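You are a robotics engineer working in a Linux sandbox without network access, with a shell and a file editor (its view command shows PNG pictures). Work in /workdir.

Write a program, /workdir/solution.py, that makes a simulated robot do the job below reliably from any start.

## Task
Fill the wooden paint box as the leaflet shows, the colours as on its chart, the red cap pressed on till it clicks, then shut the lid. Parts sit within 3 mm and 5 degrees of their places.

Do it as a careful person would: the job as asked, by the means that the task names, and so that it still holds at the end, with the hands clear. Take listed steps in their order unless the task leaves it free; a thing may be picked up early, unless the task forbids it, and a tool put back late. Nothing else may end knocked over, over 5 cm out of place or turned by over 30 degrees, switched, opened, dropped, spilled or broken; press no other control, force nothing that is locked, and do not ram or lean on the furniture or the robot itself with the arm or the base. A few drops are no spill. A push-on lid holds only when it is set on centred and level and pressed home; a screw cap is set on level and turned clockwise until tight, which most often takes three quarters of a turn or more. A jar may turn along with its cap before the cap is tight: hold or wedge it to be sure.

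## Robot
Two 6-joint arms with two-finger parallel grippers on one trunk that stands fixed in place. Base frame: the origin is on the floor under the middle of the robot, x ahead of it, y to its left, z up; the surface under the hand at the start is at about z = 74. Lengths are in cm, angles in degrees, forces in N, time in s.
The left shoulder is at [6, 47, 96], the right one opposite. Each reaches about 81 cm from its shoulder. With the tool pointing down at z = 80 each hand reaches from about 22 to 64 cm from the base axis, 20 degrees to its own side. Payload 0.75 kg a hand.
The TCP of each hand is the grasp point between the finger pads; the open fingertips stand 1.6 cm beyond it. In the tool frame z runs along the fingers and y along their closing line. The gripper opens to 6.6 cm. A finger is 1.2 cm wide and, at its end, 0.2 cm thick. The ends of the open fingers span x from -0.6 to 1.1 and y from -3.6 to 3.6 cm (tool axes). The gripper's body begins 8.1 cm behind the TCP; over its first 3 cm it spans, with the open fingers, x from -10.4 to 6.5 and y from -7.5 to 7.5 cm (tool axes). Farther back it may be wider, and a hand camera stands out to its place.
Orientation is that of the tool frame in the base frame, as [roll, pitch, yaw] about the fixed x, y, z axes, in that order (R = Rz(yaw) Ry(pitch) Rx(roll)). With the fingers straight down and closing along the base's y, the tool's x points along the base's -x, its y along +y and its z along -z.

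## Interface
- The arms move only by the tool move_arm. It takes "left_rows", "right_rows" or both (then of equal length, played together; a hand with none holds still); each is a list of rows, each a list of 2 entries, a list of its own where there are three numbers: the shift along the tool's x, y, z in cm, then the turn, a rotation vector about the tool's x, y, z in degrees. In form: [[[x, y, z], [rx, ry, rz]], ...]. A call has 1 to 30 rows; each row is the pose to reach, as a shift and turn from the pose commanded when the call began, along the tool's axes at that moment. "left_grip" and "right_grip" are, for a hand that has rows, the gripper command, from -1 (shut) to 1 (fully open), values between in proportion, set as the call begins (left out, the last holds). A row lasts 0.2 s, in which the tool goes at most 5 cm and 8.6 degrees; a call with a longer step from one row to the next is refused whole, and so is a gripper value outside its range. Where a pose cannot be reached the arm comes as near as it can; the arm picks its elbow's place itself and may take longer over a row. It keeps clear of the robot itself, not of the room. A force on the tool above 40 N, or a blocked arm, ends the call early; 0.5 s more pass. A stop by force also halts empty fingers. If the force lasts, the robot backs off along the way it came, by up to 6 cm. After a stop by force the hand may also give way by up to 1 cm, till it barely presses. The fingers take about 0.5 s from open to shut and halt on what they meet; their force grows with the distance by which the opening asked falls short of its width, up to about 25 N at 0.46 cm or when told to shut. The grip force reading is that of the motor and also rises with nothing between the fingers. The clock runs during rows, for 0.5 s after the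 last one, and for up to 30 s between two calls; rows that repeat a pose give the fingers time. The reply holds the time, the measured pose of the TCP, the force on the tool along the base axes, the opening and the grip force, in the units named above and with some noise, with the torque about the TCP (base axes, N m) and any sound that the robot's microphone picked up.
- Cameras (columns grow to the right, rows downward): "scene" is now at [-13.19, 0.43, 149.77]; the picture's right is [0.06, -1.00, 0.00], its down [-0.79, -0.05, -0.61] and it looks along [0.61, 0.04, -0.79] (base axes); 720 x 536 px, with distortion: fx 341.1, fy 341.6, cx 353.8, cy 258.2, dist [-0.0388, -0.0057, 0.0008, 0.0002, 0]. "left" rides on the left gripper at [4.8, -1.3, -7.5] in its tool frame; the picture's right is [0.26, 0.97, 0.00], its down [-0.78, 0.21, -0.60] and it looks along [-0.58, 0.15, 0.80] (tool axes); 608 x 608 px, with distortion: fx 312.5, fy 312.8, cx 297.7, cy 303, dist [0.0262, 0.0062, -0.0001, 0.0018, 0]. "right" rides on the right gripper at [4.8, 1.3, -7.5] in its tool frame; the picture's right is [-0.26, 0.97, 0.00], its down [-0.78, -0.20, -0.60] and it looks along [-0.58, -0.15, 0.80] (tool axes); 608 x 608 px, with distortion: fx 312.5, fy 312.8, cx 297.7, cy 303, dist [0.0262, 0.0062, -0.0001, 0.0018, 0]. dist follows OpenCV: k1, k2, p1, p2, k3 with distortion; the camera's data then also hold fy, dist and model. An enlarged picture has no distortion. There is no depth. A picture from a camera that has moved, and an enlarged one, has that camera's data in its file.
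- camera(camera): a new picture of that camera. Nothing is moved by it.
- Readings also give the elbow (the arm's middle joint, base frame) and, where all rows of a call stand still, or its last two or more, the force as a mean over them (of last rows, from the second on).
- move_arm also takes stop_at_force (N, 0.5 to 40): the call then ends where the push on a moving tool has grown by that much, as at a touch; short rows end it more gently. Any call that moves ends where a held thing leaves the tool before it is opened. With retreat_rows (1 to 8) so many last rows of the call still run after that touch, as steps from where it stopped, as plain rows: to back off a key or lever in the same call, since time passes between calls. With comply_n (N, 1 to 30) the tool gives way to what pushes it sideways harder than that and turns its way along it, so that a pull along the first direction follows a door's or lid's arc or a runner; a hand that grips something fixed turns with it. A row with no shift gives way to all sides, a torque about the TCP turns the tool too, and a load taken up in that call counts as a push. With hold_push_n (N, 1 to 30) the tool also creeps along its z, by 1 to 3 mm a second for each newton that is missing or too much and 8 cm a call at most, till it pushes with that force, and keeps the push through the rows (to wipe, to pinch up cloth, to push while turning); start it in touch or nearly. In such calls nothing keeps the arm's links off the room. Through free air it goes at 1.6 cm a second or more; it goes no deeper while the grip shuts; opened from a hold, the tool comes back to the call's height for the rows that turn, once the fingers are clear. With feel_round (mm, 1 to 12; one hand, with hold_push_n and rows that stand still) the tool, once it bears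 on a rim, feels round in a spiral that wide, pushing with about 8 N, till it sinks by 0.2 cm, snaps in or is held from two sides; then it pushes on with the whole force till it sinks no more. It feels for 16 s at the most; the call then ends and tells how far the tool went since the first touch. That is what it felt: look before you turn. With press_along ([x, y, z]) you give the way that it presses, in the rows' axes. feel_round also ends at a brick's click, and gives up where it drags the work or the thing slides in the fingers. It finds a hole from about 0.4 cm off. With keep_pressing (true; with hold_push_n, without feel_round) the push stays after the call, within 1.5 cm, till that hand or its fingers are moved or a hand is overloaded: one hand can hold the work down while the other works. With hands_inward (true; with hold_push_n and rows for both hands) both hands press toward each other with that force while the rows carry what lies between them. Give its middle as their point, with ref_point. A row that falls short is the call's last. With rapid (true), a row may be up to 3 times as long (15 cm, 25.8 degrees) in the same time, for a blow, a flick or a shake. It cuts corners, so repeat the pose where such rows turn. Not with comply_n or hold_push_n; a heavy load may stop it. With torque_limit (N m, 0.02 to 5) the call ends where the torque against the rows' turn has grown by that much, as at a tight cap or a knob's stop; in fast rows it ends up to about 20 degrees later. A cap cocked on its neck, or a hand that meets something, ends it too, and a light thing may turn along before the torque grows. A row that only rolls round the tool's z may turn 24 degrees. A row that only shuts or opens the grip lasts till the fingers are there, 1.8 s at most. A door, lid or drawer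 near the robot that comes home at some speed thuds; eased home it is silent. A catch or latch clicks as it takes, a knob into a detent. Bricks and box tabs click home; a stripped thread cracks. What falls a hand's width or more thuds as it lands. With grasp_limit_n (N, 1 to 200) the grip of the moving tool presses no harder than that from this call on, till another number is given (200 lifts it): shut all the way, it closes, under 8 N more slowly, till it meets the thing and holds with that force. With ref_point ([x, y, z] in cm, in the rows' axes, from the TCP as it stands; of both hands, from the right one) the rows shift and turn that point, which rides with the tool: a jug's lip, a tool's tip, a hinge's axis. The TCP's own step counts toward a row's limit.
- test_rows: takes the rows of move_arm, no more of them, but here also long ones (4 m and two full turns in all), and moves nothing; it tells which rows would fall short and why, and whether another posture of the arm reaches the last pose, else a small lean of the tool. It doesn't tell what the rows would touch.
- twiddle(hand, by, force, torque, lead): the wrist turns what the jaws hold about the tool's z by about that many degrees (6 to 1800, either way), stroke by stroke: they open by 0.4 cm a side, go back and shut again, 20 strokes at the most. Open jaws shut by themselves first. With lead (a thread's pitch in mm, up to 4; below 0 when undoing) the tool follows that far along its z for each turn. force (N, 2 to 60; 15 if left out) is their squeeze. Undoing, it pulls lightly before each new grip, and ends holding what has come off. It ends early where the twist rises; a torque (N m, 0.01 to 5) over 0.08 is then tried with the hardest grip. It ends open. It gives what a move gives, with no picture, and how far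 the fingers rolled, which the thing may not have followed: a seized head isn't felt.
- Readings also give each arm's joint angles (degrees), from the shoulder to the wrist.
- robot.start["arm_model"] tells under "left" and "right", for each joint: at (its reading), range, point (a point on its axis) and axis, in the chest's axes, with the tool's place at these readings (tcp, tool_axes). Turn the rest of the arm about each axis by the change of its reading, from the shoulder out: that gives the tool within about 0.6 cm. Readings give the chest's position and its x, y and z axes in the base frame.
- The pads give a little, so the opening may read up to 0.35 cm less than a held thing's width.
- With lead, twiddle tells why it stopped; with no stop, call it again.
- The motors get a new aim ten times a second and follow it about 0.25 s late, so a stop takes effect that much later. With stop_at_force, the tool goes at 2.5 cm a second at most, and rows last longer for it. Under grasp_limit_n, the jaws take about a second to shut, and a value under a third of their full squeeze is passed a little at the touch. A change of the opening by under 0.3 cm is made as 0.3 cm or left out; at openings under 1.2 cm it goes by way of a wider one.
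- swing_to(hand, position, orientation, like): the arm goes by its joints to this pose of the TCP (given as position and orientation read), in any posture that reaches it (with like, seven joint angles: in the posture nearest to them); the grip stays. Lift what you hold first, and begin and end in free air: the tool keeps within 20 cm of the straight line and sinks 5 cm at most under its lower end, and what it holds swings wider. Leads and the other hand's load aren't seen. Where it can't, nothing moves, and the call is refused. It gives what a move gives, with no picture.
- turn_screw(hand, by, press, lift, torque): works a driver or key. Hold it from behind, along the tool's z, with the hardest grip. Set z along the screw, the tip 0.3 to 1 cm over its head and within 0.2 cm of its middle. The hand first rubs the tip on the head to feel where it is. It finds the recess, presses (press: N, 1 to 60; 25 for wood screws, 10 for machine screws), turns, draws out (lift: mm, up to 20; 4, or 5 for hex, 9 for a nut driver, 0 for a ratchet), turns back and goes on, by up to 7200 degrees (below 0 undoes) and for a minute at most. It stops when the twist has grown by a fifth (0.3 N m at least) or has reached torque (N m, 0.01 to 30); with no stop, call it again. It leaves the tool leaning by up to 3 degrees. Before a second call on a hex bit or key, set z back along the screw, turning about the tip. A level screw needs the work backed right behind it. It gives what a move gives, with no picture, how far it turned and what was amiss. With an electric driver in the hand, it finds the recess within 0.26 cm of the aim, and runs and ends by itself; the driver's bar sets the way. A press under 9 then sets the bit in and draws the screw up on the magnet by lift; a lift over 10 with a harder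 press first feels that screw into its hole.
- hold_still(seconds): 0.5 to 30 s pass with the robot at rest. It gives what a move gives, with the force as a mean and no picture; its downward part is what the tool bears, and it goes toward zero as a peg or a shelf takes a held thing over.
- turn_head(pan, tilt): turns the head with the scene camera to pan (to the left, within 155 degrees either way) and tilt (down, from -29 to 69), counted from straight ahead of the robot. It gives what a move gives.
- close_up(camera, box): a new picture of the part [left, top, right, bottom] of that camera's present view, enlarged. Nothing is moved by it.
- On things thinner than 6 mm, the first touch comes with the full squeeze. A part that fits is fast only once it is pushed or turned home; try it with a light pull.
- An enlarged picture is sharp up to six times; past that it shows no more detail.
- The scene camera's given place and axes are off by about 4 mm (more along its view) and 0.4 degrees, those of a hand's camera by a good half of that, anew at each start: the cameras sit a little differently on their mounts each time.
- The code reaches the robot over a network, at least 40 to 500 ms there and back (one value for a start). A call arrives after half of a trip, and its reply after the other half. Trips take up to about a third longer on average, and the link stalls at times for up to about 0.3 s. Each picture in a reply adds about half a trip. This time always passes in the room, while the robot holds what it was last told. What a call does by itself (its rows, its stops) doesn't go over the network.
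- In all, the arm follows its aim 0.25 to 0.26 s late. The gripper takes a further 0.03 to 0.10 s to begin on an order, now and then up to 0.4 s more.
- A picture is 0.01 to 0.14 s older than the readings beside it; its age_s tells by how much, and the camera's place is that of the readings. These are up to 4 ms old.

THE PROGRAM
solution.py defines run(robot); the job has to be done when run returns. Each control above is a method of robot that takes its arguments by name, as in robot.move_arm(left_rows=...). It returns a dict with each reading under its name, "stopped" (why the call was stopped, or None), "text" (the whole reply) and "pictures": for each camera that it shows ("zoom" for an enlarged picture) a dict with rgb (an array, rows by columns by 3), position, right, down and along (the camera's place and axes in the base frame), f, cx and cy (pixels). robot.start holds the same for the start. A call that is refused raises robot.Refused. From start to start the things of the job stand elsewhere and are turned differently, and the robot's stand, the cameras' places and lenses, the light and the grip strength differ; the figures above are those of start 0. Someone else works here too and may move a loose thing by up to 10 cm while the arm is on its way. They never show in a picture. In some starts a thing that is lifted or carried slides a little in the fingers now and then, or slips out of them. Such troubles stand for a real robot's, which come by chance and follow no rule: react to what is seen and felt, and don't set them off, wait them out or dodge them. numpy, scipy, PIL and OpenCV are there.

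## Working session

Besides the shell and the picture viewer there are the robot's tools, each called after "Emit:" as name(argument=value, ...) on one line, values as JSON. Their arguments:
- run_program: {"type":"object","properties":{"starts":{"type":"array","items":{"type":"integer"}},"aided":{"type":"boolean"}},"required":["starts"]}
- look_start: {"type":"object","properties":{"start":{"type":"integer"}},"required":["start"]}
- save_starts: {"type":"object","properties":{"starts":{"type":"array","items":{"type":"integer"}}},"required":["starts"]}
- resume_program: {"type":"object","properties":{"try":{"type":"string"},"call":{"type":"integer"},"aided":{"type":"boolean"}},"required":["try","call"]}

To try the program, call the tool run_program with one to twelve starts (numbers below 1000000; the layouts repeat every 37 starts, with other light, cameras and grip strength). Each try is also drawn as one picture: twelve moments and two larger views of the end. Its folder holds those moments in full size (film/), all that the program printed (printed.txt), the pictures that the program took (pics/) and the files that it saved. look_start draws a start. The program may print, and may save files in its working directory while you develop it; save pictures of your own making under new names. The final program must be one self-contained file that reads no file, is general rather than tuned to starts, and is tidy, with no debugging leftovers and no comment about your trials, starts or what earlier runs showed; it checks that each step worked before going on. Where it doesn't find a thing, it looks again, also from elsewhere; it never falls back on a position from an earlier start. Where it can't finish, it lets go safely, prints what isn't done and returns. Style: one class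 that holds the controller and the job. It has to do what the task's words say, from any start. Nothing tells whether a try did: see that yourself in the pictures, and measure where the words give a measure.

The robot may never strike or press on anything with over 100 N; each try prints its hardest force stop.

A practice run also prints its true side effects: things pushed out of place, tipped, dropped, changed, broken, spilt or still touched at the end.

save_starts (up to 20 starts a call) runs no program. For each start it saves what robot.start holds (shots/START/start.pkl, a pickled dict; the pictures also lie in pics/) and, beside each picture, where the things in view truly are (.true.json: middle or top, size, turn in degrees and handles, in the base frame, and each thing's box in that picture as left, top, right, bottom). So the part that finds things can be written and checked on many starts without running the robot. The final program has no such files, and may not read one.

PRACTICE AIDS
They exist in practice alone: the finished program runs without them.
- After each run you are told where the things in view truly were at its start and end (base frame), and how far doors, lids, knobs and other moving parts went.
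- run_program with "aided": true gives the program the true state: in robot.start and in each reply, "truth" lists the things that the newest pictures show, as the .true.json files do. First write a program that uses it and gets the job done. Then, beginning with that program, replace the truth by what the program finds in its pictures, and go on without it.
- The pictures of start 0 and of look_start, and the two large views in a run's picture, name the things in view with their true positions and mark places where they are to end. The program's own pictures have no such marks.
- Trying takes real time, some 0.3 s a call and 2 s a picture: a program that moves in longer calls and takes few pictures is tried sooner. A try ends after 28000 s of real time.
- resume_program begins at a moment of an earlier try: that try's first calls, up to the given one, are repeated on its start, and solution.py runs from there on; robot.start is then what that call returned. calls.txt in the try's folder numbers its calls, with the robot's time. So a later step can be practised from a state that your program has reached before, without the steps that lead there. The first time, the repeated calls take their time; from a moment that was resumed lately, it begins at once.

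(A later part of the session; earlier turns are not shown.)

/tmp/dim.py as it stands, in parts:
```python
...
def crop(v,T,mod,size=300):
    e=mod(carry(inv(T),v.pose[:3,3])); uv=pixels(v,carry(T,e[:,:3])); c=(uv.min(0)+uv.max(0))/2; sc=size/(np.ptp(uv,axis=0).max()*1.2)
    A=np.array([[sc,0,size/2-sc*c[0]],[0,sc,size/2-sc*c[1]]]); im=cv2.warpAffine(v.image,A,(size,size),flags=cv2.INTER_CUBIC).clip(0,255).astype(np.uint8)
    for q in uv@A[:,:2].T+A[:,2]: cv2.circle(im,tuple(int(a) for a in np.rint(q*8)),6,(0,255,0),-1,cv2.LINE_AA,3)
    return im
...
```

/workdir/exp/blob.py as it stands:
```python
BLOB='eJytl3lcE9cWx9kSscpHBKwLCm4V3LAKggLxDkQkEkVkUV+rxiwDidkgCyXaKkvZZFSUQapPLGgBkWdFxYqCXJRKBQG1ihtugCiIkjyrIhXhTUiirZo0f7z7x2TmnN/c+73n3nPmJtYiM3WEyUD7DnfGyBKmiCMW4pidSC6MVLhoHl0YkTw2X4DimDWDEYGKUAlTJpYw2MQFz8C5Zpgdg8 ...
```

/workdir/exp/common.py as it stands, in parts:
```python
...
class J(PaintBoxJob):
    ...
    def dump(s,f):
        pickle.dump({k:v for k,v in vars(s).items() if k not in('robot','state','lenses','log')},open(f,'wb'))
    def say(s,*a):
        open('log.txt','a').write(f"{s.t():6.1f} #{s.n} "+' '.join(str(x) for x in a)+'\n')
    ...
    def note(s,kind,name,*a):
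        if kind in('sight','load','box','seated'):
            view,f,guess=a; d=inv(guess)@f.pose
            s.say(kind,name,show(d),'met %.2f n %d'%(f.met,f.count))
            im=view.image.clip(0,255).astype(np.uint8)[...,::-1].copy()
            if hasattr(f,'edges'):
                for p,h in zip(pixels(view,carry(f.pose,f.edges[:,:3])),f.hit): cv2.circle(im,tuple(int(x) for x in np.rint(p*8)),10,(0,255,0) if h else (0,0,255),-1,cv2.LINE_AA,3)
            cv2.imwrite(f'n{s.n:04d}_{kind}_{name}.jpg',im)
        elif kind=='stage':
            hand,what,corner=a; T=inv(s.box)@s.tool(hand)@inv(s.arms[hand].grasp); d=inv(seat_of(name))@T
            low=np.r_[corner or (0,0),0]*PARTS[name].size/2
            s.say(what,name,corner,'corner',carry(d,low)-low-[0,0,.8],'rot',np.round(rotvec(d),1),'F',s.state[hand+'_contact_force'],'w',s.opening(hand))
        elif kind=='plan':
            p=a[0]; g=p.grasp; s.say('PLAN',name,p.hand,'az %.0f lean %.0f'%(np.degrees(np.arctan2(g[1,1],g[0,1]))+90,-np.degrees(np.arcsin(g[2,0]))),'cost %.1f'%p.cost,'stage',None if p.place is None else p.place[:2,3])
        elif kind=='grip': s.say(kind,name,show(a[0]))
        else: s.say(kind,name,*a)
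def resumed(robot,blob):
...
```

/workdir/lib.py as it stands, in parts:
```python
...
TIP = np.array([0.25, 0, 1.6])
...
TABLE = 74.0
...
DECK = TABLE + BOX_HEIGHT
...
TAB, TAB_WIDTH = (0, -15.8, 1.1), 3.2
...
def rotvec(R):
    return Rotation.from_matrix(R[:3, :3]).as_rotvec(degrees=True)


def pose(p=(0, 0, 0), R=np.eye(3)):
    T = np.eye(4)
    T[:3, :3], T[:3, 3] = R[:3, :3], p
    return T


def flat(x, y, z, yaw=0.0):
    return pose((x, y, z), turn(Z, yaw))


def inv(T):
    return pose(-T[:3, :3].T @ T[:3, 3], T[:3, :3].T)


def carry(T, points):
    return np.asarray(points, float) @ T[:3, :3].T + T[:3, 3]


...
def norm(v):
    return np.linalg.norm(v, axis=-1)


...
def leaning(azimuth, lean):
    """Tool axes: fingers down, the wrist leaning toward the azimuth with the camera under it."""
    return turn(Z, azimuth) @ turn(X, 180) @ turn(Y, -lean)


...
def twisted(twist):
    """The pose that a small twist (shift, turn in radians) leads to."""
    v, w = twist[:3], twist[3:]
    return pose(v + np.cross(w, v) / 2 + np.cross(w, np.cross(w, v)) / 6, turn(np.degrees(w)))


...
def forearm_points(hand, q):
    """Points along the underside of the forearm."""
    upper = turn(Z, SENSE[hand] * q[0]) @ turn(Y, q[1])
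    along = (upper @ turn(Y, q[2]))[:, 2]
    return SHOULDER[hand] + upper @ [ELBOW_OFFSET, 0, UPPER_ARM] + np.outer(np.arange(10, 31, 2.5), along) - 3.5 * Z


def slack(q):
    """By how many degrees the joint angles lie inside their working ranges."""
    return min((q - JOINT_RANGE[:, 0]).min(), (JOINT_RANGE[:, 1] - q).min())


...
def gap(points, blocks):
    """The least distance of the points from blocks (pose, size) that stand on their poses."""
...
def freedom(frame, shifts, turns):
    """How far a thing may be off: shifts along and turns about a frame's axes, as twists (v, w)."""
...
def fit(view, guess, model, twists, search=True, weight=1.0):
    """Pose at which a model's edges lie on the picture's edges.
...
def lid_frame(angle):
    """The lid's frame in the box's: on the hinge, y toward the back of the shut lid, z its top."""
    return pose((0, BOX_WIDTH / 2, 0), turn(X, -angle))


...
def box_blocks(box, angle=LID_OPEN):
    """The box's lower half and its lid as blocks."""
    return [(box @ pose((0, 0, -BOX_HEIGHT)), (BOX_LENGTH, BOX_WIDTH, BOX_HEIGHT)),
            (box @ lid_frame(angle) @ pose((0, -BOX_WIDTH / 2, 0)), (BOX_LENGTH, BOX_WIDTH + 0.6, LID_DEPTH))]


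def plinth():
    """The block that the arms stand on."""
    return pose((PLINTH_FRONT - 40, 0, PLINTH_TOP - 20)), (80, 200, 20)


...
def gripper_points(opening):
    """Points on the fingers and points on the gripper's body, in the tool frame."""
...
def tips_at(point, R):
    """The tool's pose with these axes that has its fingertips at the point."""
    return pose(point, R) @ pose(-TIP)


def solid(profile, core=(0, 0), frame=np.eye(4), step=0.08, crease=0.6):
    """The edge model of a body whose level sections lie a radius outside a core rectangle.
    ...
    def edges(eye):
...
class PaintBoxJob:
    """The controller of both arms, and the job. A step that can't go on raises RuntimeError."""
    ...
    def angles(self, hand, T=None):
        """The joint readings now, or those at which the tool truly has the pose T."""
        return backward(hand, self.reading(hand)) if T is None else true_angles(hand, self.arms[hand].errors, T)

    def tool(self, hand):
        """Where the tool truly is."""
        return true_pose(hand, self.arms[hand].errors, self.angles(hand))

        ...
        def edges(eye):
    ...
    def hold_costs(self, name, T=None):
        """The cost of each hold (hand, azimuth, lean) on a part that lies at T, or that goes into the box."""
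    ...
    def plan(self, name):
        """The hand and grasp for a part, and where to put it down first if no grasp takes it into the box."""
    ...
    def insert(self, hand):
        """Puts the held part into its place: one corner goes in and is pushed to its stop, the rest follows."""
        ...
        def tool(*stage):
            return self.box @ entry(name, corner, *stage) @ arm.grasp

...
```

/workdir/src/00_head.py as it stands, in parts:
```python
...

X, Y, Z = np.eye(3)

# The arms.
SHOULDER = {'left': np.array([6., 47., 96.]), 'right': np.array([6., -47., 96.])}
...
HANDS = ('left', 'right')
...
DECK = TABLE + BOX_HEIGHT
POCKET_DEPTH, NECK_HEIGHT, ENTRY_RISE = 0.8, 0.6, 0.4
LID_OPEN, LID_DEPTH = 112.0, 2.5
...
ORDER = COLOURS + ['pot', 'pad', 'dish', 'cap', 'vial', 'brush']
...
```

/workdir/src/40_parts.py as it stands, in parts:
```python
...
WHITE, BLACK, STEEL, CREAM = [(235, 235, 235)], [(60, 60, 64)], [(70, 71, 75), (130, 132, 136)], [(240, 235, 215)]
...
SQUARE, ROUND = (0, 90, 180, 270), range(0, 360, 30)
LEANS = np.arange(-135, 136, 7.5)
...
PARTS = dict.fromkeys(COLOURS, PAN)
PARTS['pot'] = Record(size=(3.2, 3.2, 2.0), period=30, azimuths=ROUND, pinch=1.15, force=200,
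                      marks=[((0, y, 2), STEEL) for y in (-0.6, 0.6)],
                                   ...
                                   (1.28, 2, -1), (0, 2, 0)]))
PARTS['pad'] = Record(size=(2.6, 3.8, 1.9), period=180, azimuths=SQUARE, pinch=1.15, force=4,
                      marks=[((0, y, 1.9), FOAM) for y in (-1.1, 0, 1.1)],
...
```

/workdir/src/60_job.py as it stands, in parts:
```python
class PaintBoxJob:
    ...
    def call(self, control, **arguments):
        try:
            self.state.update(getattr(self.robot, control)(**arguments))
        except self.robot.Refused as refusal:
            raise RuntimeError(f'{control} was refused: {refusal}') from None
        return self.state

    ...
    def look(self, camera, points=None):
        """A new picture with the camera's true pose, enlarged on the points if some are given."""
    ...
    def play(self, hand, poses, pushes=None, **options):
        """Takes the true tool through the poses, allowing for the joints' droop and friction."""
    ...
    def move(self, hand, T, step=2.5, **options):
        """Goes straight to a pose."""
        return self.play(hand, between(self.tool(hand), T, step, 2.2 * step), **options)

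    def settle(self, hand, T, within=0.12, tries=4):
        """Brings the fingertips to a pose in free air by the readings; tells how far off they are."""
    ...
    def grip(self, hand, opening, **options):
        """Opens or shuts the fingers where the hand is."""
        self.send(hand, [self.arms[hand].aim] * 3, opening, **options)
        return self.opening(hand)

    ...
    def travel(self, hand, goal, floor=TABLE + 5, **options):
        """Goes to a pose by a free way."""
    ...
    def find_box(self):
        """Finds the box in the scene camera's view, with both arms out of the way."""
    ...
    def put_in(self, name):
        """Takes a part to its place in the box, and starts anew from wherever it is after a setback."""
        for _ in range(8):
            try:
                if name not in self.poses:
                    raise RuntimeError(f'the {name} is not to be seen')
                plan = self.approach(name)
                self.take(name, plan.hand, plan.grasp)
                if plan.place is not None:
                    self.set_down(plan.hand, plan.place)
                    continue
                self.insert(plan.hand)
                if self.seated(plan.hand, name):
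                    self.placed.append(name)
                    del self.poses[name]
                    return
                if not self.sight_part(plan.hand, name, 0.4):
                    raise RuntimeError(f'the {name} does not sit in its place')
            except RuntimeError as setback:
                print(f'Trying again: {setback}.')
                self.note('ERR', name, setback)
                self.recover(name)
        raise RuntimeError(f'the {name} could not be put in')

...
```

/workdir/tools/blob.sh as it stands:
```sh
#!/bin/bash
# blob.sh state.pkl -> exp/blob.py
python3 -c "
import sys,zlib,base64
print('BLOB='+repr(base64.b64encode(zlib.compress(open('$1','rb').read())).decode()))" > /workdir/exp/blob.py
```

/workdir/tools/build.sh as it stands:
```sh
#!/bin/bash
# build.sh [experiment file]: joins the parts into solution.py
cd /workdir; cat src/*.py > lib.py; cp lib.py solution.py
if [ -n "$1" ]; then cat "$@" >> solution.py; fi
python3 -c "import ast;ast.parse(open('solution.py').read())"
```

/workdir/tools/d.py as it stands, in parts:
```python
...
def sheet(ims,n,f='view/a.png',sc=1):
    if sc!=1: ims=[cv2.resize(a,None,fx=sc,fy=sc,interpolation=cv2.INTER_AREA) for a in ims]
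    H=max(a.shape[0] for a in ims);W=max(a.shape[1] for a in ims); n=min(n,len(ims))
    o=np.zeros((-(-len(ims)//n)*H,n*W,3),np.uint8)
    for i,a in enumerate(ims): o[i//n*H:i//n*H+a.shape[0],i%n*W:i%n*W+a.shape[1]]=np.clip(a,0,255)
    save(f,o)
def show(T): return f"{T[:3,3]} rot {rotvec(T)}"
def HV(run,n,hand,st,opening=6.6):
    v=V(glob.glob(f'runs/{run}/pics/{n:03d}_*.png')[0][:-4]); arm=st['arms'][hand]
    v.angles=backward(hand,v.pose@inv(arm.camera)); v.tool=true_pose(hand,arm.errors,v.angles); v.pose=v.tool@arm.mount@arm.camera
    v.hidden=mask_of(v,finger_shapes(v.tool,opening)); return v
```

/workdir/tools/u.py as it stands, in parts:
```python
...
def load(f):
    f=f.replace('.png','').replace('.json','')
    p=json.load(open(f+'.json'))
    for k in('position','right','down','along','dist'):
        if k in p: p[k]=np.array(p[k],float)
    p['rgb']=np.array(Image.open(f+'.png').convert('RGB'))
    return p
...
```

View /workdir/view/a.png

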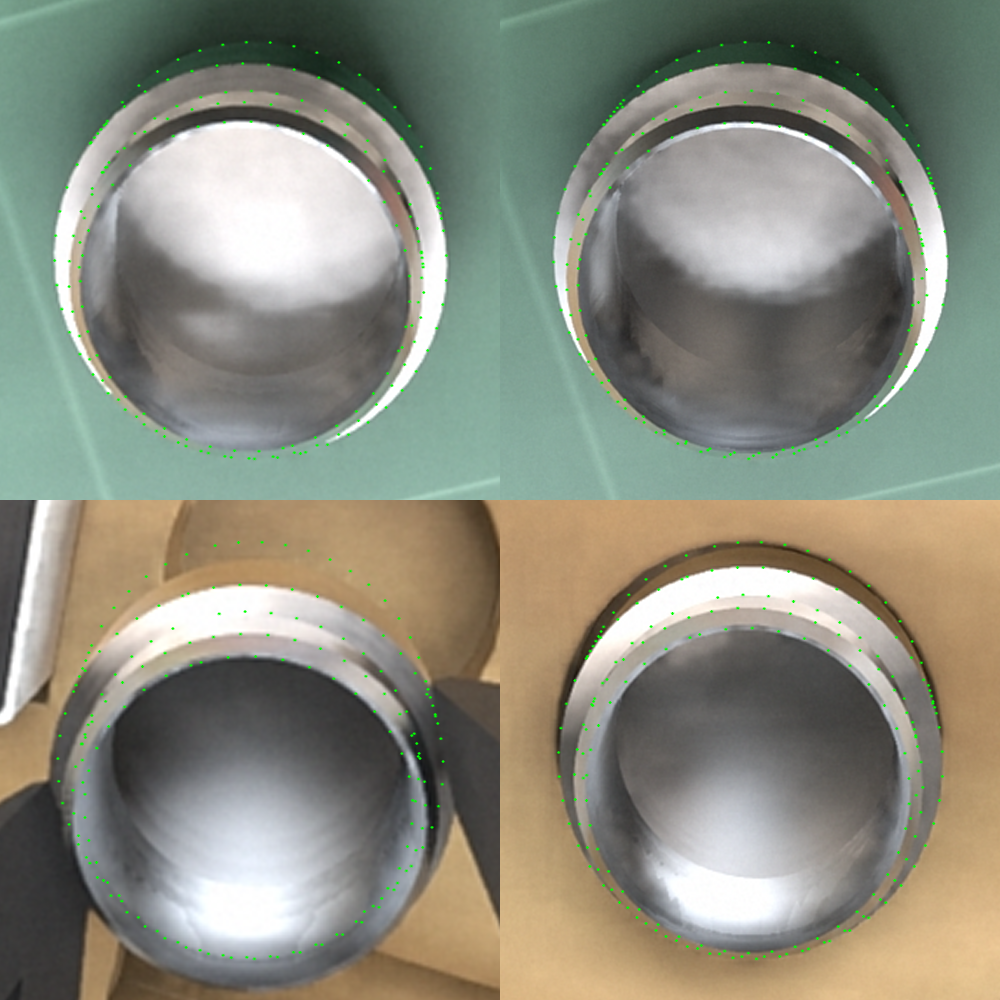

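```bash
cd /workdir; cat > /tmp/p.py <<'E'
exec(open('/tmp/dim.py').read())
st=pickle.load(open('runs/020_start8/state_271_black.pkl','rb'))
mod=solid([(0,0,0),(1.6,0,0),(1.6,1.3,0),(1.4,1.3,0),(1.4,1.84,0),(1.29,2,0),(0,2,0)],crease=0.95)
def sub(zs):
    def f(eye):
        e=mod(eye); r=norm(e[:,:2]); keep=np.zeros(len(e),bool)
        for rr,z in zs: keep|=(np.abs(e[:,2]-z)<.02)&(np.abs(r-rr)<.05)
        return e[keep]
    return f
rings=[(1.6,0),(1.6,1.3),(1.4,1.3),(1.4,1.84),(1.29,2)]
rng=np.random.default_rng(0)
for n,p,o in ((390,(31.14,-44.19,73.86),6.6),(392,(31.14,-44.19,73.86),4.4),(401,None,2.65),(410,(33.83,-4.79,74.71),6.6),(411,(33.83,-4.79,74.71),6.6),(419,(33.83,-4.79,74.71),6.6),(427,(33.83,-4.79,74.71),6.6),(442,(33.83,-4.79,74.71),6.6)):
    v=HV('020_start8',n,'right',st,o)
    if p is None: g=v.tool@inv(tips_at(1.4*Z,leaning(120,-7))); g=pose(g[:3,3])
    else: g=pose(p)
    r=fit(v,g,mod,freedom(pose(Z),0.2,(1,1,0)))
    rr=norm(r.edges[:,:2])
    print(n,'met %.2f'%r.met,show(r.pose),np.array([r.hit[(np.abs(r.edges[:,2]-z)<.02)&(np.abs(rr-a)<.05)].mean() for a,z in rings]))
    if n==401: ims.append(crop(v,r.pose,mod,400))
    for name,m in (('all',mod),('two',sub([rings[1],rings[4]])),('three',sub([rings[1],rings[3],rings[4]])),('four',sub([rings[0],rings[1],rings[3],rings[4]]))):
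        out=[]
        for k in range(8):
            f=fit(v,r.pose@twisted(rng.normal(size=5)@freedom(pose(Z),0.15,(2,2,0))),m,freedom(pose(Z),0.15,(3,3,0))); d=inv(r.pose)@f.pose
            out.append([f.met,norm(carry(d,Z)-Z),norm(rotvec(d))])
        print('    ',name,np.median(out,0),np.max(out,0)[1:])
sheet(ims,1)
E
python3 /tmp/p.py 2>&1 | grep -v -i warn
```

```text
390 met 0.82 [ 31.14 -44.19  73.85] rot [-0.51 -1.02  0.  ] [0.8  0.92 0.78 0.62 0.9 ]
     all [0.82 0.   0.04] [0.03 3.18]
     two [0.92 0.02 0.08] [0.02 0.12]
     three [0.74 0.03 3.37] [0.03 3.49]
     four [0.72 0.03 3.26] [0.03 3.39]
392 met 0.75 [ 31.16 -44.18  73.82] rot [-0.35 -0.82  0.  ] [0.95 0.81 0.66 0.5  1.  ]
     all [0.75 0.   0.02] [0.   0.02]
     two [0.91 0.   0.14] [0.   0.17]
     three [0.77 0.01 0.23] [0.02 1.95]
     four [0.78 0.   0.01] [0.   0.02]
401 met 0.55 [32.8  -3.98 76.7 ] rot [ 0.62 -0.35  0.  ] [0.65 0.7  0.74 0.38 0.41]
     all [0.57 0.05 0.62] [0.48 9.54]
     two [0.66 0.38 5.49] [0.4  6.41]
     three [0.67 0.37 6.04] [ 0.38 10.78]
     four [0.49 0.35 5.4 ] [0.57 7.65]
410 met 0.69 [33.84 -4.8  74.7 ] rot [-0.64 -0.8   0.  ] [0.72 0.8  0.62 0.71 0.59]
     all [0.68 0.01 1.09] [0.02 1.4 ]
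     two [0.76 0.03 2.61] [0.04 2.92]
     three [0.73 0.03 1.96] [0.03 2.09]
     four [0.69 0.02 1.53] [0.02 1.69]
411 met 0.76 [33.83 -4.79 74.69] rot [-0.03 -0.72  0.  ] [0.48 0.82 0.65 0.77 0.81]
     all [0.75 0.   0.11] [0.01 0.16]
     two [0.78 0.03 2.31] [0.03 2.37]
     three [0.75 0.02 0.99] [0.02 1.41]
     four [0.75 0.01 0.5 ] [0.02 0.79]
419 met 0.79 [33.81 -4.77 74.67] rot [-0.15 -0.55  0.  ] [0.77 0.86 0.7  0.75 0.76]
     all [0.79 0.   0.09] [0.   0.11]
     two [0.81 0.01 0.46] [0.22 4.64]
     three [0.8  0.02 0.62] [0.02 0.66]
     four [0.78 0.01 0.33] [0.01 0.35]
427 met 0.79 [33.79 -4.79 74.66] rot [-0.09 -0.27  0.  ] [0.77 0.86 0.68 0.72 0.79]
     all [0.79 0.   0.04] [0.   0.07]
     two [0.82 0.01 0.43] [0.02 0.96]
     three [0.81 0.02 0.83] [0.03 0.98]
     four [0.79 0.   0.18] [ 0.25 10.87]
442 met 0.80 [33.83 -4.78 74.7 ] rot [-0.07 -0.55  0.  ] [0.79 0.86 0.75 0.78 0.75]
     all [0.79 0.   0.11] [0.   0.13]
     two [0.81 0.01 1.12] [0.02 1.2 ]
     three [0.81 0.02 0.81] [0.02 0.85]
     four [0.77 0.01 0.39] [0.01 0.46]
```

View /workdir/view/a.png

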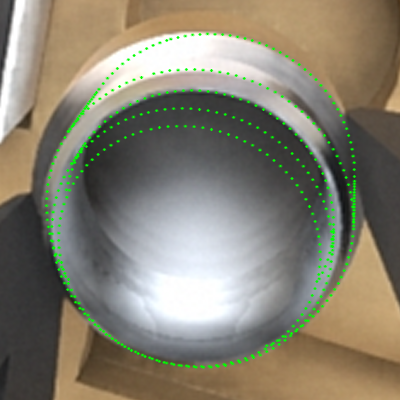

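```bash
cd /workdir; grep " seat " runs/020_start8/log.txt | cut -c1-150; cat > /tmp/p.py <<'E'
exec(open('/tmp/dim.py').read())
st=pickle.load(open('runs/020_start8/state_271_black.pkl','rb'))
mod=solid([(0,0,0),(1.6,0,0),(1.6,1.3,0),(1.4,1.3,0),(1.4,1.84,0),(1.29,2,0),(0,2,0)],crease=0.95)
rng=np.random.default_rng(0)
v=HV('020_start8',401,'right',st,2.65)
print(show(v.tool), carry(v.tool,TIP))
out=[]
for k in range(40):
    g=pose(carry(v.tool,TIP)-1.0*Z+rng.normal(size=3)*.3)
    out.append(fit(v,g,mod,freedom(pose(Z),0.2,(3,3,0))))
out.sort(key=lambda r:-r.met)
for r in out[:8]: print(r.met,show(r.pose),carry(inv(r.pose)@v.tool,TIP))
sheet([crop(v,out[0].pose,mod,400)],1)
E
python3 /tmp/p.py 2>&1 | grep -v -i warn
```

```text
 195.2 #46 seat orange (1, -1) corner [ 0.13 -0.19 -0.84] rot [-0.5  0.2 -0.3] F [-9.8, 8.6, 4.2] w 2.31
 219.9 #67 seat red (1, -1) corner [ 0.08 -0.14 -0.84] rot [-0.6  0.1 -0.1] F [-4.7, 5.7, 2.6] w 2.31
 251.5 #88 seat pink (1, -1) corner [ 0.13 -0.13 -0.82] rot [-0.1  0.2 -0.1] F [3.2, -4.8, 6.0] w 2.31
 286.8 #109 seat purple (1, -1) corner [ 0.03 -0.17 -0.76] rot [-0.2  0.2  0.1] F [-9.6, 12.7, 3.8] w 2.31
 319.1 #130 seat blue (1, -1) corner [ 0.14 -0.32 -0.83] rot [-0.7 -0.1  0.1] F [-3.2, 3.1, 4.1] w 2.31
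 343.1 #149 seat teal (-1, 1) corner [-0.15  0.19 -0.8 ] rot [-0.1  0.4 -0.1] F [6.3, -4.8, 0.5] w 3.7
 366.2 #168 seat green (-1, 1) corner [-0.08  0.17 -0.83] rot [ 0.   0.2 -0.1] F [8.1, -7.2, 0.9] w 3.72
 402.2 #189 seat beige (-1, -1) corner [-0.17 -0.15 -0.85] rot [-0.4  0.4 -0. ] F [-8.3, 10.9, 5.7] w 3.72
 427.5 #209 seat brown (-1, -1) corner [-0.19  0.19 -0.2 ] rot [ 0.3  0.2 -0.2] F [-7.6, 11.6, 10.5] w 3.72
 435.3 #214 seat brown (-1, -1) corner [-0.05 -0.12 -0.89] rot [-0.1  0.  -0.3] F [-3.5, 6.0, 3.1] w 3.72
 462.2 #233 seat grey (-1, 1) corner [-0.14  0.01 -0.81] rot [ 0.3  0.5 -0.6] F [1.4, -2.3, 2.7] w 3.7
 508.6 #266 seat black (-1, 1) corner [-0.1   0.08 -0.86] rot [ 0.2  0.5 -0.4] F [5.8, -7.3, 2.2] w 3.72
 545.1 #288 seat pot (1, 1) corner [ 0.12  0.11 -0.63] rot [-0.4 -0.1 -0.3] F [-3.4, -8.6, 5.9] w 2.65
[32.86 -4.41 80.12] rot [-172.35    3.53   -8.1 ] [33.26 -4.22 78.57]
0.7530864197530864 [33.17 -4.07 77.38] rot [7.4  1.74 0.  ] [0.05 0.01 1.2 ]
0.7530864197530864 [33.17 -4.07 77.38] rot [7.41 1.74 0.  ] [0.05 0.01 1.2 ]
0.7530864197530864 [33.17 -4.07 77.37] rot [7.43 1.74 0.  ] [0.05 0.01 1.21]
0.7530864197530864 [33.17 -4.07 77.37] rot [7.42 1.74 0.  ] [0.05 0.01 1.21]
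0.75 [33.17 -4.07 77.38] rot [7.38 1.75 0.  ] [0.05 0.01 1.2 ]
0.75 [33.17 -4.07 77.38] rot [7.39 1.74 0.  ] [0.05 0.01 1.2 ]
0.7469135802469136 [33.17 -4.07 77.38] rot [7.35 1.74 0.  ] [0.05 0.01 1.19]
0.7469135802469136 [33.17 -4.07 77.38] rot [7.38 1.75 0.  ] [0.05 0.01 1.2 ]
```

```bash
cd /workdir; python3 - <<'E'
s=open('src/40_parts.py').read()
a=s.index("PARTS['pot']"); b=s.index("PARTS['pad']")
s=s[:a]+"""PARTS['pot'] = Record(size=(3.2, 3.2, 2.0), period=30, azimuths=ROUND, pinch=0.85, force=200,
                      marks=[((0, y, 2), STEEL) for y in (-0.6, 0.6)],
                      edges=solid([(0, 0, 0), (1.6, 0, 0), (1.6, 1.3, 0), (1.4, 1.3, 0), (1.4, 1.84, 0),
                                   (1.29, 2, 0), (0, 2, 0)], crease=0.95))
"""+s[b:]
open('src/40_parts.py','w').write(s)
s=open('src/00_head.py').read().replace("0.8, 0.6, 0.4","0.8, 0.7, 0.4"); open('src/00_head.py','w').write(s)
E
tools/build.sh; cat /tmp/t3.py | head -40; cat > tools/off.py <<'E'
from d import *
def offline(f,s=8):
    class R: start=pickle.load(open(f'shots/{s}/start.pkl','rb'))
    j=PaintBoxJob(R()); vars(j).update(pickle.load(open(f,'rb'))); j.home=j.home if j.home is not None else j.box
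    return j
E
cat > /tmp/p.py <<'E'
import sys; sys.path.insert(0,'/workdir/tools')
from off import *
j=offline('runs/020_start8/state_271_black.pkl')
for n in ORDER[12:]:
    t=time.time(); c=j.hold_costs(n); 
    print(n,show(j.poses[n]))
    for i,h in enumerate(HANDS):
        for k,az in enumerate(PARTS[n].azimuths):
            if np.isfinite(c[i,k]).any() and az%90==0: print('   ',h,az,{float(l):round(float(x),1) for l,x in zip(LEANS,c[i,k]) if np.isfinite(x)})
    try: p=j.plan(n); print('  ->',p.hand,p.cost,p.place is not None,time.time()-t)
    except RuntimeError as e: print(e)
    j.placed.append(n); del j.poses[n]
E
python3 /tmp/p.py
```

```text
import sys; sys.path.insert(0,'/workdir/tools')
from d import *
def job(s):
    class R: start=pickle.load(open(f'shots/{s}/start.pkl','rb'))
    return PaintBoxJob(R)
KEY=dict(mixing='dish',lifting='pad',water='pot')
def truth(s):
    out={}
    for t in json.load(open(f'shots/{s}/pics/000_scene.true.json'))['things']:
        n=t['name'].split()[0]; n=KEY.get(n,n)
        out[n]=flat(*t['centre'][:2],t['foot_top_z'][0],t['yaw'])
    return out
if __name__=='__main__':
    j=job(8); vars(j).update(pickle.load(open('runs/017_start8/state.pkl','rb'))); j.poses=truth(8); del j.poses['wooden']
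    for n in COLOURS+['pot','pad','dish']:
        t=time.time(); p=j.plan(n); g=p.grasp
        print(n,p.hand,'az %.0f lean %.0f'%(np.degrees(np.arctan2(g[1,1],g[0,1]))+90,-np.degrees(np.arcsin(g[2,0]))),'%.1f'%p.cost,p.place is not None,j.best_corner(p.hand,n,g),'%.1f s'%(time.time()-t))
        j.placed.append(n); del j.poses[n]
pot [ 30.35 -43.68  74.49] rot [0. 0. 0.]
    left 0 {-45.0: 6.7, -37.5: 3.0, -30.0: 2.1, -22.5: 1.5, -15.0: 1.1, -7.5: 1.0, 0.0: 1.2, 7.5: 2.0}
    left 90 {-30.0: 2.6, -22.5: 1.1, -15.0: 0.9, -7.5: 0.8, 0.0: 1.2, 7.5: 2.8}
    left 180 {-7.5: 2.2, 0.0: 1.2, 7.5: 1.0, 15.0: 1.1, 22.5: 1.5, 30.0: 2.1, 37.5: 3.0, 45.0: 4.0}
    left 270 {0.0: 1.5, 7.5: 1.0, 15.0: 0.9, 22.5: 1.2, 30.0: 1.8, 37.5: 3.6, 45.0: 5.2}
    right 0 {-22.5: 3.7, -15.0: 1.3, -7.5: 0.4, 0.0: 0.1, 7.5: 0.2, 15.0: 0.6, 22.5: 2.0}
    right 90 {-30.0: 2.5, -22.5: 1.0, -15.0: 0.5, -7.5: 0.2, 0.0: 0.1, 7.5: 0.2, 15.0: 0.5, 22.5: 1.3, 30.0: 4.8}
    right 270 {-7.5: 1.3, 0.0: 0.1, 7.5: 0.2, 15.0: 0.5, 22.5: 1.0, 30.0: 1.8, 37.5: 3.3, 45.0: 5.0}
  -> right 0.5656248733885254 False 3.684157133102417
pad [ 29.38 -28.51  74.55] rot [  0.     0.   137.06]
    left 0 {-45.0: 4.3, -37.5: 3.2, -30.0: 2.4, -22.5: 1.7, -15.0: 1.4, -7.5: 1.4, 0.0: 2.1}
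    left 90 {-30.0: 5.1, -22.5: 1.2, -15.0: 0.9, -7.5: 1.1, 0.0: 1.8}
    left 180 {0.0: 2.2, 7.5: 1.5, 15.0: 1.4, 22.5: 1.7, 30.0: 2.3, 37.5: 3.1, 45.0: 4.2}
    left 270 {7.5: 1.3, 15.0: 1.1, 22.5: 1.2, 30.0: 1.9, 37.5: 2.7, 45.0: 5.4}
    right 0 {-37.5: 6.4, -30.0: 2.8, -22.5: 1.3, -15.0: 0.5, -7.5: 0.1, 0.0: 0.0, 7.5: 0.1, 15.0: 0.6, 22.5: 2.3}
    right 90 {-30.0: 4.8, -22.5: 0.9, -15.0: 0.4, -7.5: 0.1, 0.0: 0.0, 7.5: 0.1, 15.0: 0.3, 22.5: 1.1, 30.0: 3.5}
    right 270 {-7.5: 0.4, 0.0: 0.0, 7.5: 0.1, 15.0: 0.4, 22.5: 0.8, 30.0: 1.5, 37.5: 2.4, 45.0: 3.8}
  -> right 0.3761878634893271 False 1.0671851634979248
dish [ 40.77 -25.24  74.48] rot [ 0.   0.  89.9]
    right 0 {0.0: 3.8, 7.5: 4.4, 15.0: 4.7}
  -> right 6.963081895623744 False 0.2481684684753418
cap [ 29.38 -34.3   74.59] rot [-1.41 -1.99  0.  ]
    left 0 {-45.0: 3.8, -37.5: 2.7, -30.0: 1.8, -22.5: 1.2, -15.0: 0.7, -7.5: 0.6, 0.0: 0.7, 7.5: 1.4}
    left 90 {-37.5: 6.6, -30.0: 2.0, -22.5: 1.5, -15.0: 0.6, -7.5: 0.6, 0.0: 1.0, 7.5: 1.8}
    left 180 {-7.5: 1.5, 0.0: 0.8, 7.5: 0.6, 15.0: 0.7, 22.5: 1.2, 30.0: 1.8, 37.5: 2.7, 45.0: 3.8}
    left 270 {0.0: 0.9, 7.5: 0.5, 15.0: 0.7, 22.5: 1.1, 30.0: 2.0, 37.5: 3.1, 45.0: 4.0}
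    right 0 {-22.5: 3.1, -15.0: 1.1, -7.5: 0.4, 0.0: 0.1, 7.5: 0.2, 15.0: 0.5, 22.5: 1.6, 30.0: 5.4}
    right 90 {-37.5: 5.4, -30.0: 1.9, -22.5: 1.2, -15.0: 0.5, -7.5: 0.2, 0.0: 0.1, 7.5: 0.2, 15.0: 0.5, 22.5: 1.0, 30.0: 2.9}
    right 270 {-7.5: 0.2, 0.0: 0.1, 7.5: 0.2, 15.0: 0.5, 22.5: 1.0, 30.0: 1.8, 37.5: 2.8, 45.0: 4.1}
  -> right 0.5433651634377641 False 3.700512409210205
vial [ 47.97 -25.12  74.51] rot [  0.     0.   -89.23]
    left 0 {-45.0: 7.4, -37.5: 2.6, -30.0: 1.8, -22.5: 1.1, -15.0: 0.7, -7.5: 0.5, 0.0: 0.6, 7.5: 1.1, 15.0: 2.2, 22.5: 5.2}
    left 180 {-15.0: 2.5, -7.5: 1.2, 0.0: 0.7, 7.5: 0.6, 15.0: 0.7, 22.5: 1.1, 30.0: 1.8, 37.5: 2.6, 45.0: 4.2}
    right 0 {-22.5: 2.5, -15.0: 1.0, -7.5: 0.4, 0.0: 0.2, 7.5: 0.3, 15.0: 0.8, 22.5: 2.7}
  -> right 3.1494900899131055 False 0.5448017120361328
brush [ 54.84 -29.55  74.51] rot [ -0.    -0.   -90.43]
    left 0 {-45.0: 4.5, -37.5: 2.5, -30.0: 1.6, -22.5: 1.0, -15.0: 0.5, -7.5: 0.2, 0.0: 0.1, 7.5: 0.3, 15.0: 0.7, 22.5: 1.3, 30.0: 2.2, 37.5: 3.5, 45.0: 9.3}
    left 180 {-37.5: 3.7, -30.0: 2.3, -22.5: 1.3, -15.0: 0.7, -7.5: 0.3, 0.0: 0.1, 7.5: 0.2, 15.0: 0.5, 22.5: 1.0, 30.0: 1.6, 37.5: 2.5, 45.0: 3.6}
    right 0 {7.5: 4.7, 15.0: 1.9, 22.5: 1.6, 30.0: 2.4, 37.5: 6.7}
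  -> right 2.5355495072292964 False 0.6429800987243652
```

```bash
cd /workdir; cat > /tmp/p.py <<'E'
import sys; sys.path.insert(0,'/workdir/tools')
from off import *
j=offline('runs/020_start8/state_271_black.pkl')
pts=np.vstack(gripper_points(3.2))
for box in (j.box,flat(36,5,DECK,-120),flat(36,0,DECK,-100),flat(36,0,DECK,-140)):
  print(show(box))
  for hand in HANDS:
    for az in (270,90):
        rows=[]
        for a in (112,90,60,30,0):
            ok=[]
            for lean in range(-90,91,5):
                T=box@tips_at(carry(lid_frame(a),TAB),leaning(az,lean))@pose(0.3*Z); q=j.angles(hand,T)
                P=carry(T,pts)
                if slack(q)>2 and gap(np.vstack([P[P[:,2]>carry(T,TIP)[2]+1.5],forearm_points(hand,q)]),[plinth()]+box_blocks(box,a))>0.2 and P[:,2].min()>TABLE+.5: ok.append(lean*(1 if az==270 else -1))
            rows.append(f'{a}:'+(f'{min(ok)}..{max(ok)}' if ok else '-'))
        print('  ',hand,az,rows)
E
python3 /tmp/p.py
```

```text
[38.24  0.89 75.31] rot [   0.11    0.65 -122.16]
   left 270 ['112:35..75', '90:20..70', '60:-5..70', '30:-25..65', '0:0..50']
   left 90 ['112:30..70', '90:15..70', '60:-5..65', '30:-30..60', '0:-25..25']
   right 270 ['112:15..85', '90:10..80', '60:-30..60', '30:-55..35', '0:-40..10']
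   right 90 ['112:15..85', '90:10..80', '60:-35..55', '30:-55..35', '0:-25..20']
[36.   5.  75.7] rot [  -0.   -0. -120.]
   left 270 ['112:20..70', '90:5..70', '60:-20..70', '30:-45..65', '0:-40..35']
   left 90 ['112:15..65', '90:0..65', '60:-25..65', '30:-45..65', '0:-50..20']
   right 270 ['112:-', '90:-', '60:-', '30:-', '0:-']
   right 90 ['112:-', '90:-', '60:-', '30:-', '0:-']
[36.   0.  75.7] rot [  -0.   -0. -100.]
   left 270 ['112:25..90', '90:15..90', '60:-10..90', '30:-35..85', '0:-40..10']
   left 90 ['112:25..90', '90:10..90', '60:-15..90', '30:-40..80', '0:-25..20']
   right 270 ['112:25..90', '90:15..90', '60:-10..90', '30:-40..80', '0:-40..10']
   right 90 ['112:25..90', '90:10..90', '60:-15..90', '30:-45..80', '0:-25..20']
[36.   0.  75.7] rot [  -0.   -0. -140.]
   left 270 ['112:30..50', '90:15..45', '60:-5..40', '30:-30..30', '0:0..10']
   left 90 ['112:50..50', '90:45..45', '60:35..40', '30:25..30', '0:20..20']
   right 270 ['112:-90..85', '90:-90..65', '60:-90..20', '30:-85..10', '0:-40..5']
   right 90 ['112:-90..80', '90:-90..60', '60:-90..20', '30:-90..5', '0:-65..0']
```

```bash
cd /workdir; sed -i 's/        for _ in range(8):\n            try/XX/' src/60_job.py; python3 - <<'E'
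s=open('/workdir/src/60_job.py').read()
s=s.replace("        for _ in range(8):\n            try:","        for _ in range(ATTEMPTS):\n            try:")
open('/workdir/src/60_job.py','w').write(s)
s=open('/workdir/src/00_head.py').read()
s=s.replace("X, Y, Z = np.eye(3)\n","X, Y, Z = np.eye(3)\nATTEMPTS = 8\n")
open('/workdir/src/00_head.py','w').write(s)
E
cat > exp/e13.py <<'E'
ATTEMPTS=2
def run(robot):
    j=resumed(robot,BLOB)
    for name in ORDER[12:]:
        try: j.put_in(name)
        except RuntimeError as e: print(e); j.say('FAILED',e)
        j.dump(f'state_{j.n}_{name}.pkl')
    j.find_box(); hand='left'; j.say(show(j.box))
    def tool(a,lean): return j.box@tips_at(carry(lid_frame(a),TAB),leaning(270,lean))@pose(0.3*Z)
    j.travel(hand,tool(112,42)@pose(-3*Z),opening=6.6); j.look(hand)
    j.settle(hand,tool(112,42)@pose(-1.5*Z)); j.look(hand); j.move(hand,tool(112,42),0.5); j.settle(hand,tool(112,42)); j.say(j.grip(hand,0,grasp_limit_n=8)); j.look(hand)
    j.dump(f'state_{j.n}_tab.pkl')
    j.play(hand,[tool(a,42) for a in range(110,59,-3)]); j.say(j.state['text']); j.look(hand); j.look('scene')
    j.grip(hand,5); j.say(j.state['text'][-200:]); j.look(hand); j.call('hold_still',seconds=2); j.say(j.state['text'][-200:]); j.look(hand); j.look('scene')
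E
tools/blob.sh runs/020_start8/state_271_black.pkl; tools/build.sh exp/common.py exp/blob.py exp/e13.py
```

```text
(no output)
```

Emit:
resume_program(try="020_start8", call=343)

```text
start 8: the program ran to its end; ended at 916 s after 198 calls; force stops 0; side effects: wc black on the floor; wc brush is still touched; picture: runs/021_start8/film.png
truly, at the start (base frame, cm): wooden paint box middle [49.2, -0.9, 74.8], turned 115.0 degrees; yellow paint pan middle [32.2, 21.2, 75.2], turned -92.0 degrees; orange paint pan middle [45.6, 26.8, 75.2], turned -29.0 degrees; red paint pan middle [46.0, 21.2, 75.2], turned -88.0 degrees; pink paint pan middle [29.4, 38.9, 74.8], turned 87.0 degrees; purple paint pan middle [46.0, 32.8, 75.2], turned -95.0 degrees; blue paint pan middle [52.9, 32.8, 75.2], turned -86.0 degrees; teal paint pan middle [39.1, 27.0, 75.2], turned -88.0 degrees; green paint pan middle [39.1, 21.2, 75.2], turned -90.0 degrees; beige paint pan middle [52.9, 21.2, 75.2], turned -86.0 degrees; brown paint pan middle [54.2, 26.3, 75.2], turned -160.0 degrees; grey paint pan middle [41.5, 39.5, 74.8], turned 145.0 degrees; black paint pan middle [33.5, 29.6, 75.2], turned -150.0 degrees; mixing dish middle [40.0, -25.0, 75.6], turned -90.0 degrees; lifting pad middle [28.7, -28.3, 75.7], turned -43.0 degrees; water pot middle [30.2, -43.9, 75.0], turned -132.0 degrees
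truly, at the end (base frame, cm): wooden paint box middle [37.9, 0.5, 74.8], turned -121.0 degrees; yellow paint pan middle [47.5, 8.1, 75.7], turned 59.0 degrees; orange paint pan middle [46.0, 5.5, 75.7], turned 59.0 degrees; red paint pan middle [44.6, 3.1, 75.7], turned -120.0 degrees; pink paint pan middle [43.1, 0.5, 75.7], turned -120.0 degrees; purple paint pan middle [41.5, -2.3, 76.5], turned 40.0 degrees; blue paint pan middle [39.7, -4.5, 76.5], turned -128.0 degrees; teal paint pan middle [42.9, 10.7, 75.7], turned -121.0 degrees; green paint pan middle [41.4, 8.3, 75.7], turned -121.0 degrees; beige paint pan middle [40.0, 5.8, 75.7], turned 59.0 degrees; brown paint pan middle [38.4, 3.9, 76.5], turned -121.0 degrees; grey paint pan middle [37.1, 1.0, 76.1], turned -130.0 degrees; mixing dish middle [36.5, -9.3, 77.3], turned 65.0 degrees; lifting pad middle [31.4, -8.6, 76.2], turned -119.0 degrees; water pot middle [53.7, -12.1, 75.0], turned 165.0 degrees; travel brush middle [25.6, -58.0, 99.9], turned 165.0 degrees
Trying again: the box is not where it was.
Trying again: the pot is not to be seen.
the pot could not be put in
Trying again: the box is not where it was.
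Trying again: the box is not where it was.
the right arm has no free way
Trying again: the box is not where it was.
the right arm has no free way
Trying again: the box is not where it was.
Trying again: the box is not where it was.
the cap could not be put in
Trying again: the box is not where it was.
Trying again: no hold was found for the vial.
the vial could not be put in
Trying again: the box is not where it was.
the right arm has no free way
```

```bash
cd /workdir; cut -c1-170 runs/021_start8/log.txt | head -60
```

```text
 513.3 #271 PLAN pot right az 120 lean -7 cost 0.6 stage None
 523.7 #274 sight pot [-0.05 -0.94 -0.64] [-1.1 -0.1  0. ] met 0.80 n 391
 525.0 #276 sight pot [ 0.03 -0.   -0.01] [ 0.2 -0.1 -0. ] met 0.76 n 369
 528.6 #280 grip pot [-0.12 -0.01 -0.09] [-0.1 -0.1 -0.4]
 538.8 #285 load pot [-0.02  0.02  0.  ] [ 0.5  0.9 -0. ] met 0.69 n 276
 538.8 #285 box box [0.22 0.76 0.13] [-0.  -0.3  1.7] met 0.56 n 297
 538.8 #285 ERR pot the box is not where it was
 561.4 #289 load pot [ 0.03 -0.   -0.02] [-0.4 -0.9 -0. ] met 0.75 n 304
 572.7 #306 ERR pot the pot is not to be seen
 572.7 #315 FAILED the pot could not be put in
 572.7 #315 PLAN pad right az 90 lean -7 cost 0.4 stage None
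 588.8 #317 sight pad [-0.13 -0.12  0.12] [ 0.9 -1.7  0.4] met 0.68 n 225
 590.0 #319 sight pad [ 0.07 -0.02 -0.05] [ 0.4 -1.8 -0.1] met 0.57 n 176
 592.2 #321 grip pad [ 0.03  0.09 -0.03] [-0.1  0.2 -0.1]
 600.6 #325 load pad [0.05 0.22 0.01] [0.3 2.8 0.4] met 0.48 n 103
 600.6 #325 box box [-0.07  0.22 -0.37] [-0.1 -0.3  0.2] met 0.60 n 273
 600.6 #325 ERR pad the box is not where it was
 605.6 #328 load pad [ 0.01 -0.01 -0.  ] [-1.4  1.2 -0.1] met 0.40 n 87
 620.5 #337 PLAN pad right az 90 lean -0 cost 0.2 stage None
 628.9 #339 sight pad [-0.25 -0.57 -0.68] [ 0.2 -0.7  0.3] met 0.71 n 218
 630.5 #341 sight pad [-0.03  0.01 -0.03] [ 0.7  1.  -0. ] met 0.63 n 192
 633.3 #344 grip pad [ 0.02 -0.03  0.08] [ 0.1  0.1 -0. ]
 643.5 #348 load pad [ 0.09  0.18 -0.07] [ 0.1  1.2 -0.4] met 0.51 n 104
 643.5 #348 box box [-0.06  0.17 -0.52] [-0.4 -0.8  0.3] met 0.55 n 236
 643.5 #348 ERR pad the box is not where it was
 645.5 #349 FAILED the right arm has no free way
 645.5 #349 PLAN dish right az 0 lean -0 cost 6.0 stage None
 675.4 #352 sight dish [ 0.01 -0.1   0.04] [ 0.2 -0.1  0.3] met 0.72 n 337
 676.9 #354 sight dish [-0.01 -0.03 -0.01] [-0.1  0.1 -0. ] met 0.75 n 354
 680.6 #358 grip dish [ 0.09  0.08 -0.05] [-0.1  0.  -0.1]
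 689.8 #362 load dish [0.04 0.01 0.04] [ 0.3  0.3 -0.1] met 0.83 n 357
 689.8 #362 box box [-0.09  0.29 -0.27] [0.  0.2 0.2] met 0.61 n 816
 689.8 #362 ERR dish the box is not where it was
 691.7 #363 FAILED the right arm has no free way
 691.7 #363 PLAN cap right az 120 lean -7 cost 0.5 stage None
 721.3 #365 sight cap [-0.04 -0.21  0.23] [ 2.1 -1.1 -0. ] met 1.00 n 274
 722.9 #367 sight cap [ 0.02  0.01 -0.03] [ 0.2 -0.2 -0. ] met 0.99 n 270
 724.9 #369 grip cap [-0.05 -0.03 -0.12] [0.1 0.2 0.1]
 733.6 #373 load cap [-0.12  0.24 -0.05] [ 0.2 -0.  -0. ] met 0.79 n 182
 733.6 #373 box box [-0.08  0.25 -0.33] [-0.1 -0.   0.2] met 0.39 n 283
 733.6 #373 ERR cap the box is not where it was
 736.5 #375 load cap [-0.01  0.    0.02] [-0.2  0.7  0. ] met 0.83 n 195
 751.4 #384 PLAN cap left az 30 lean -7 cost 0.7 stage None
 761.3 #386 sight cap [ 0.37 -0.16 -0.57] [0.1 0.3 0. ] met 0.97 n 267
 762.6 #388 sight cap [ 0.04  0.04 -0.07] [ 0.2  0.1 -0. ] met 0.85 n 235
 765.4 #391 grip cap [-0.07 -0.09 -0.07] [ 0.  -0.1  0.1]
 776.5 #396 load cap [-0.09 -0.04  0.06] [ 0.1 -0.4  0. ] met 0.68 n 144
 776.5 #396 box box [-0.1   0.08 -0.36] [-0.2  0.2  0.5] met 0.54 n 419
 776.5 #396 ERR cap the box is not where it was
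 785.0 #399 load cap [-0.01 -0.02  0.02] [-0.5  0.6  0. ] met 0.92 n 200
 796.2 #407 FAILED the cap could not be put in
 796.2 #407 PLAN vial right az 0 lean 22 cost 3.9 stage None
 804.5 #409 sight vial [-0.07  0.09 -0.04] [-0.  -2.1 -1.1] met 0.53 n 198
 806.2 #411 sight vial [ 0.01 -0.02  0.05] [-0.  0.  0.] met 0.51 n 191
 808.4 #413 grip vial [-0.07 -0.02 -0.02] [-0.1  0.2 -0.1]
 815.5 #417 load vial [0.19 0.01 0.04] [ 0.  -0.1 -0.7] met 0.67 n 186
 815.5 #417 box box [-0.12  0.21 -0.26] [0.2 0.  0.1] met 0.67 n 686
 822.1 #420 seat vial (-1, -1) corner [-0.46  0.08 -0.38] rot [ 0.   0.5 -0.2] F [3.7, 7.2, 0.9] w 1.68
 827.4 #425 box box [ 0.45 -0.   -0.02] [-0.   0.1  0.1] met 0.56 n 1278
 827.4 #425 ERR vial the box is not where it was
```

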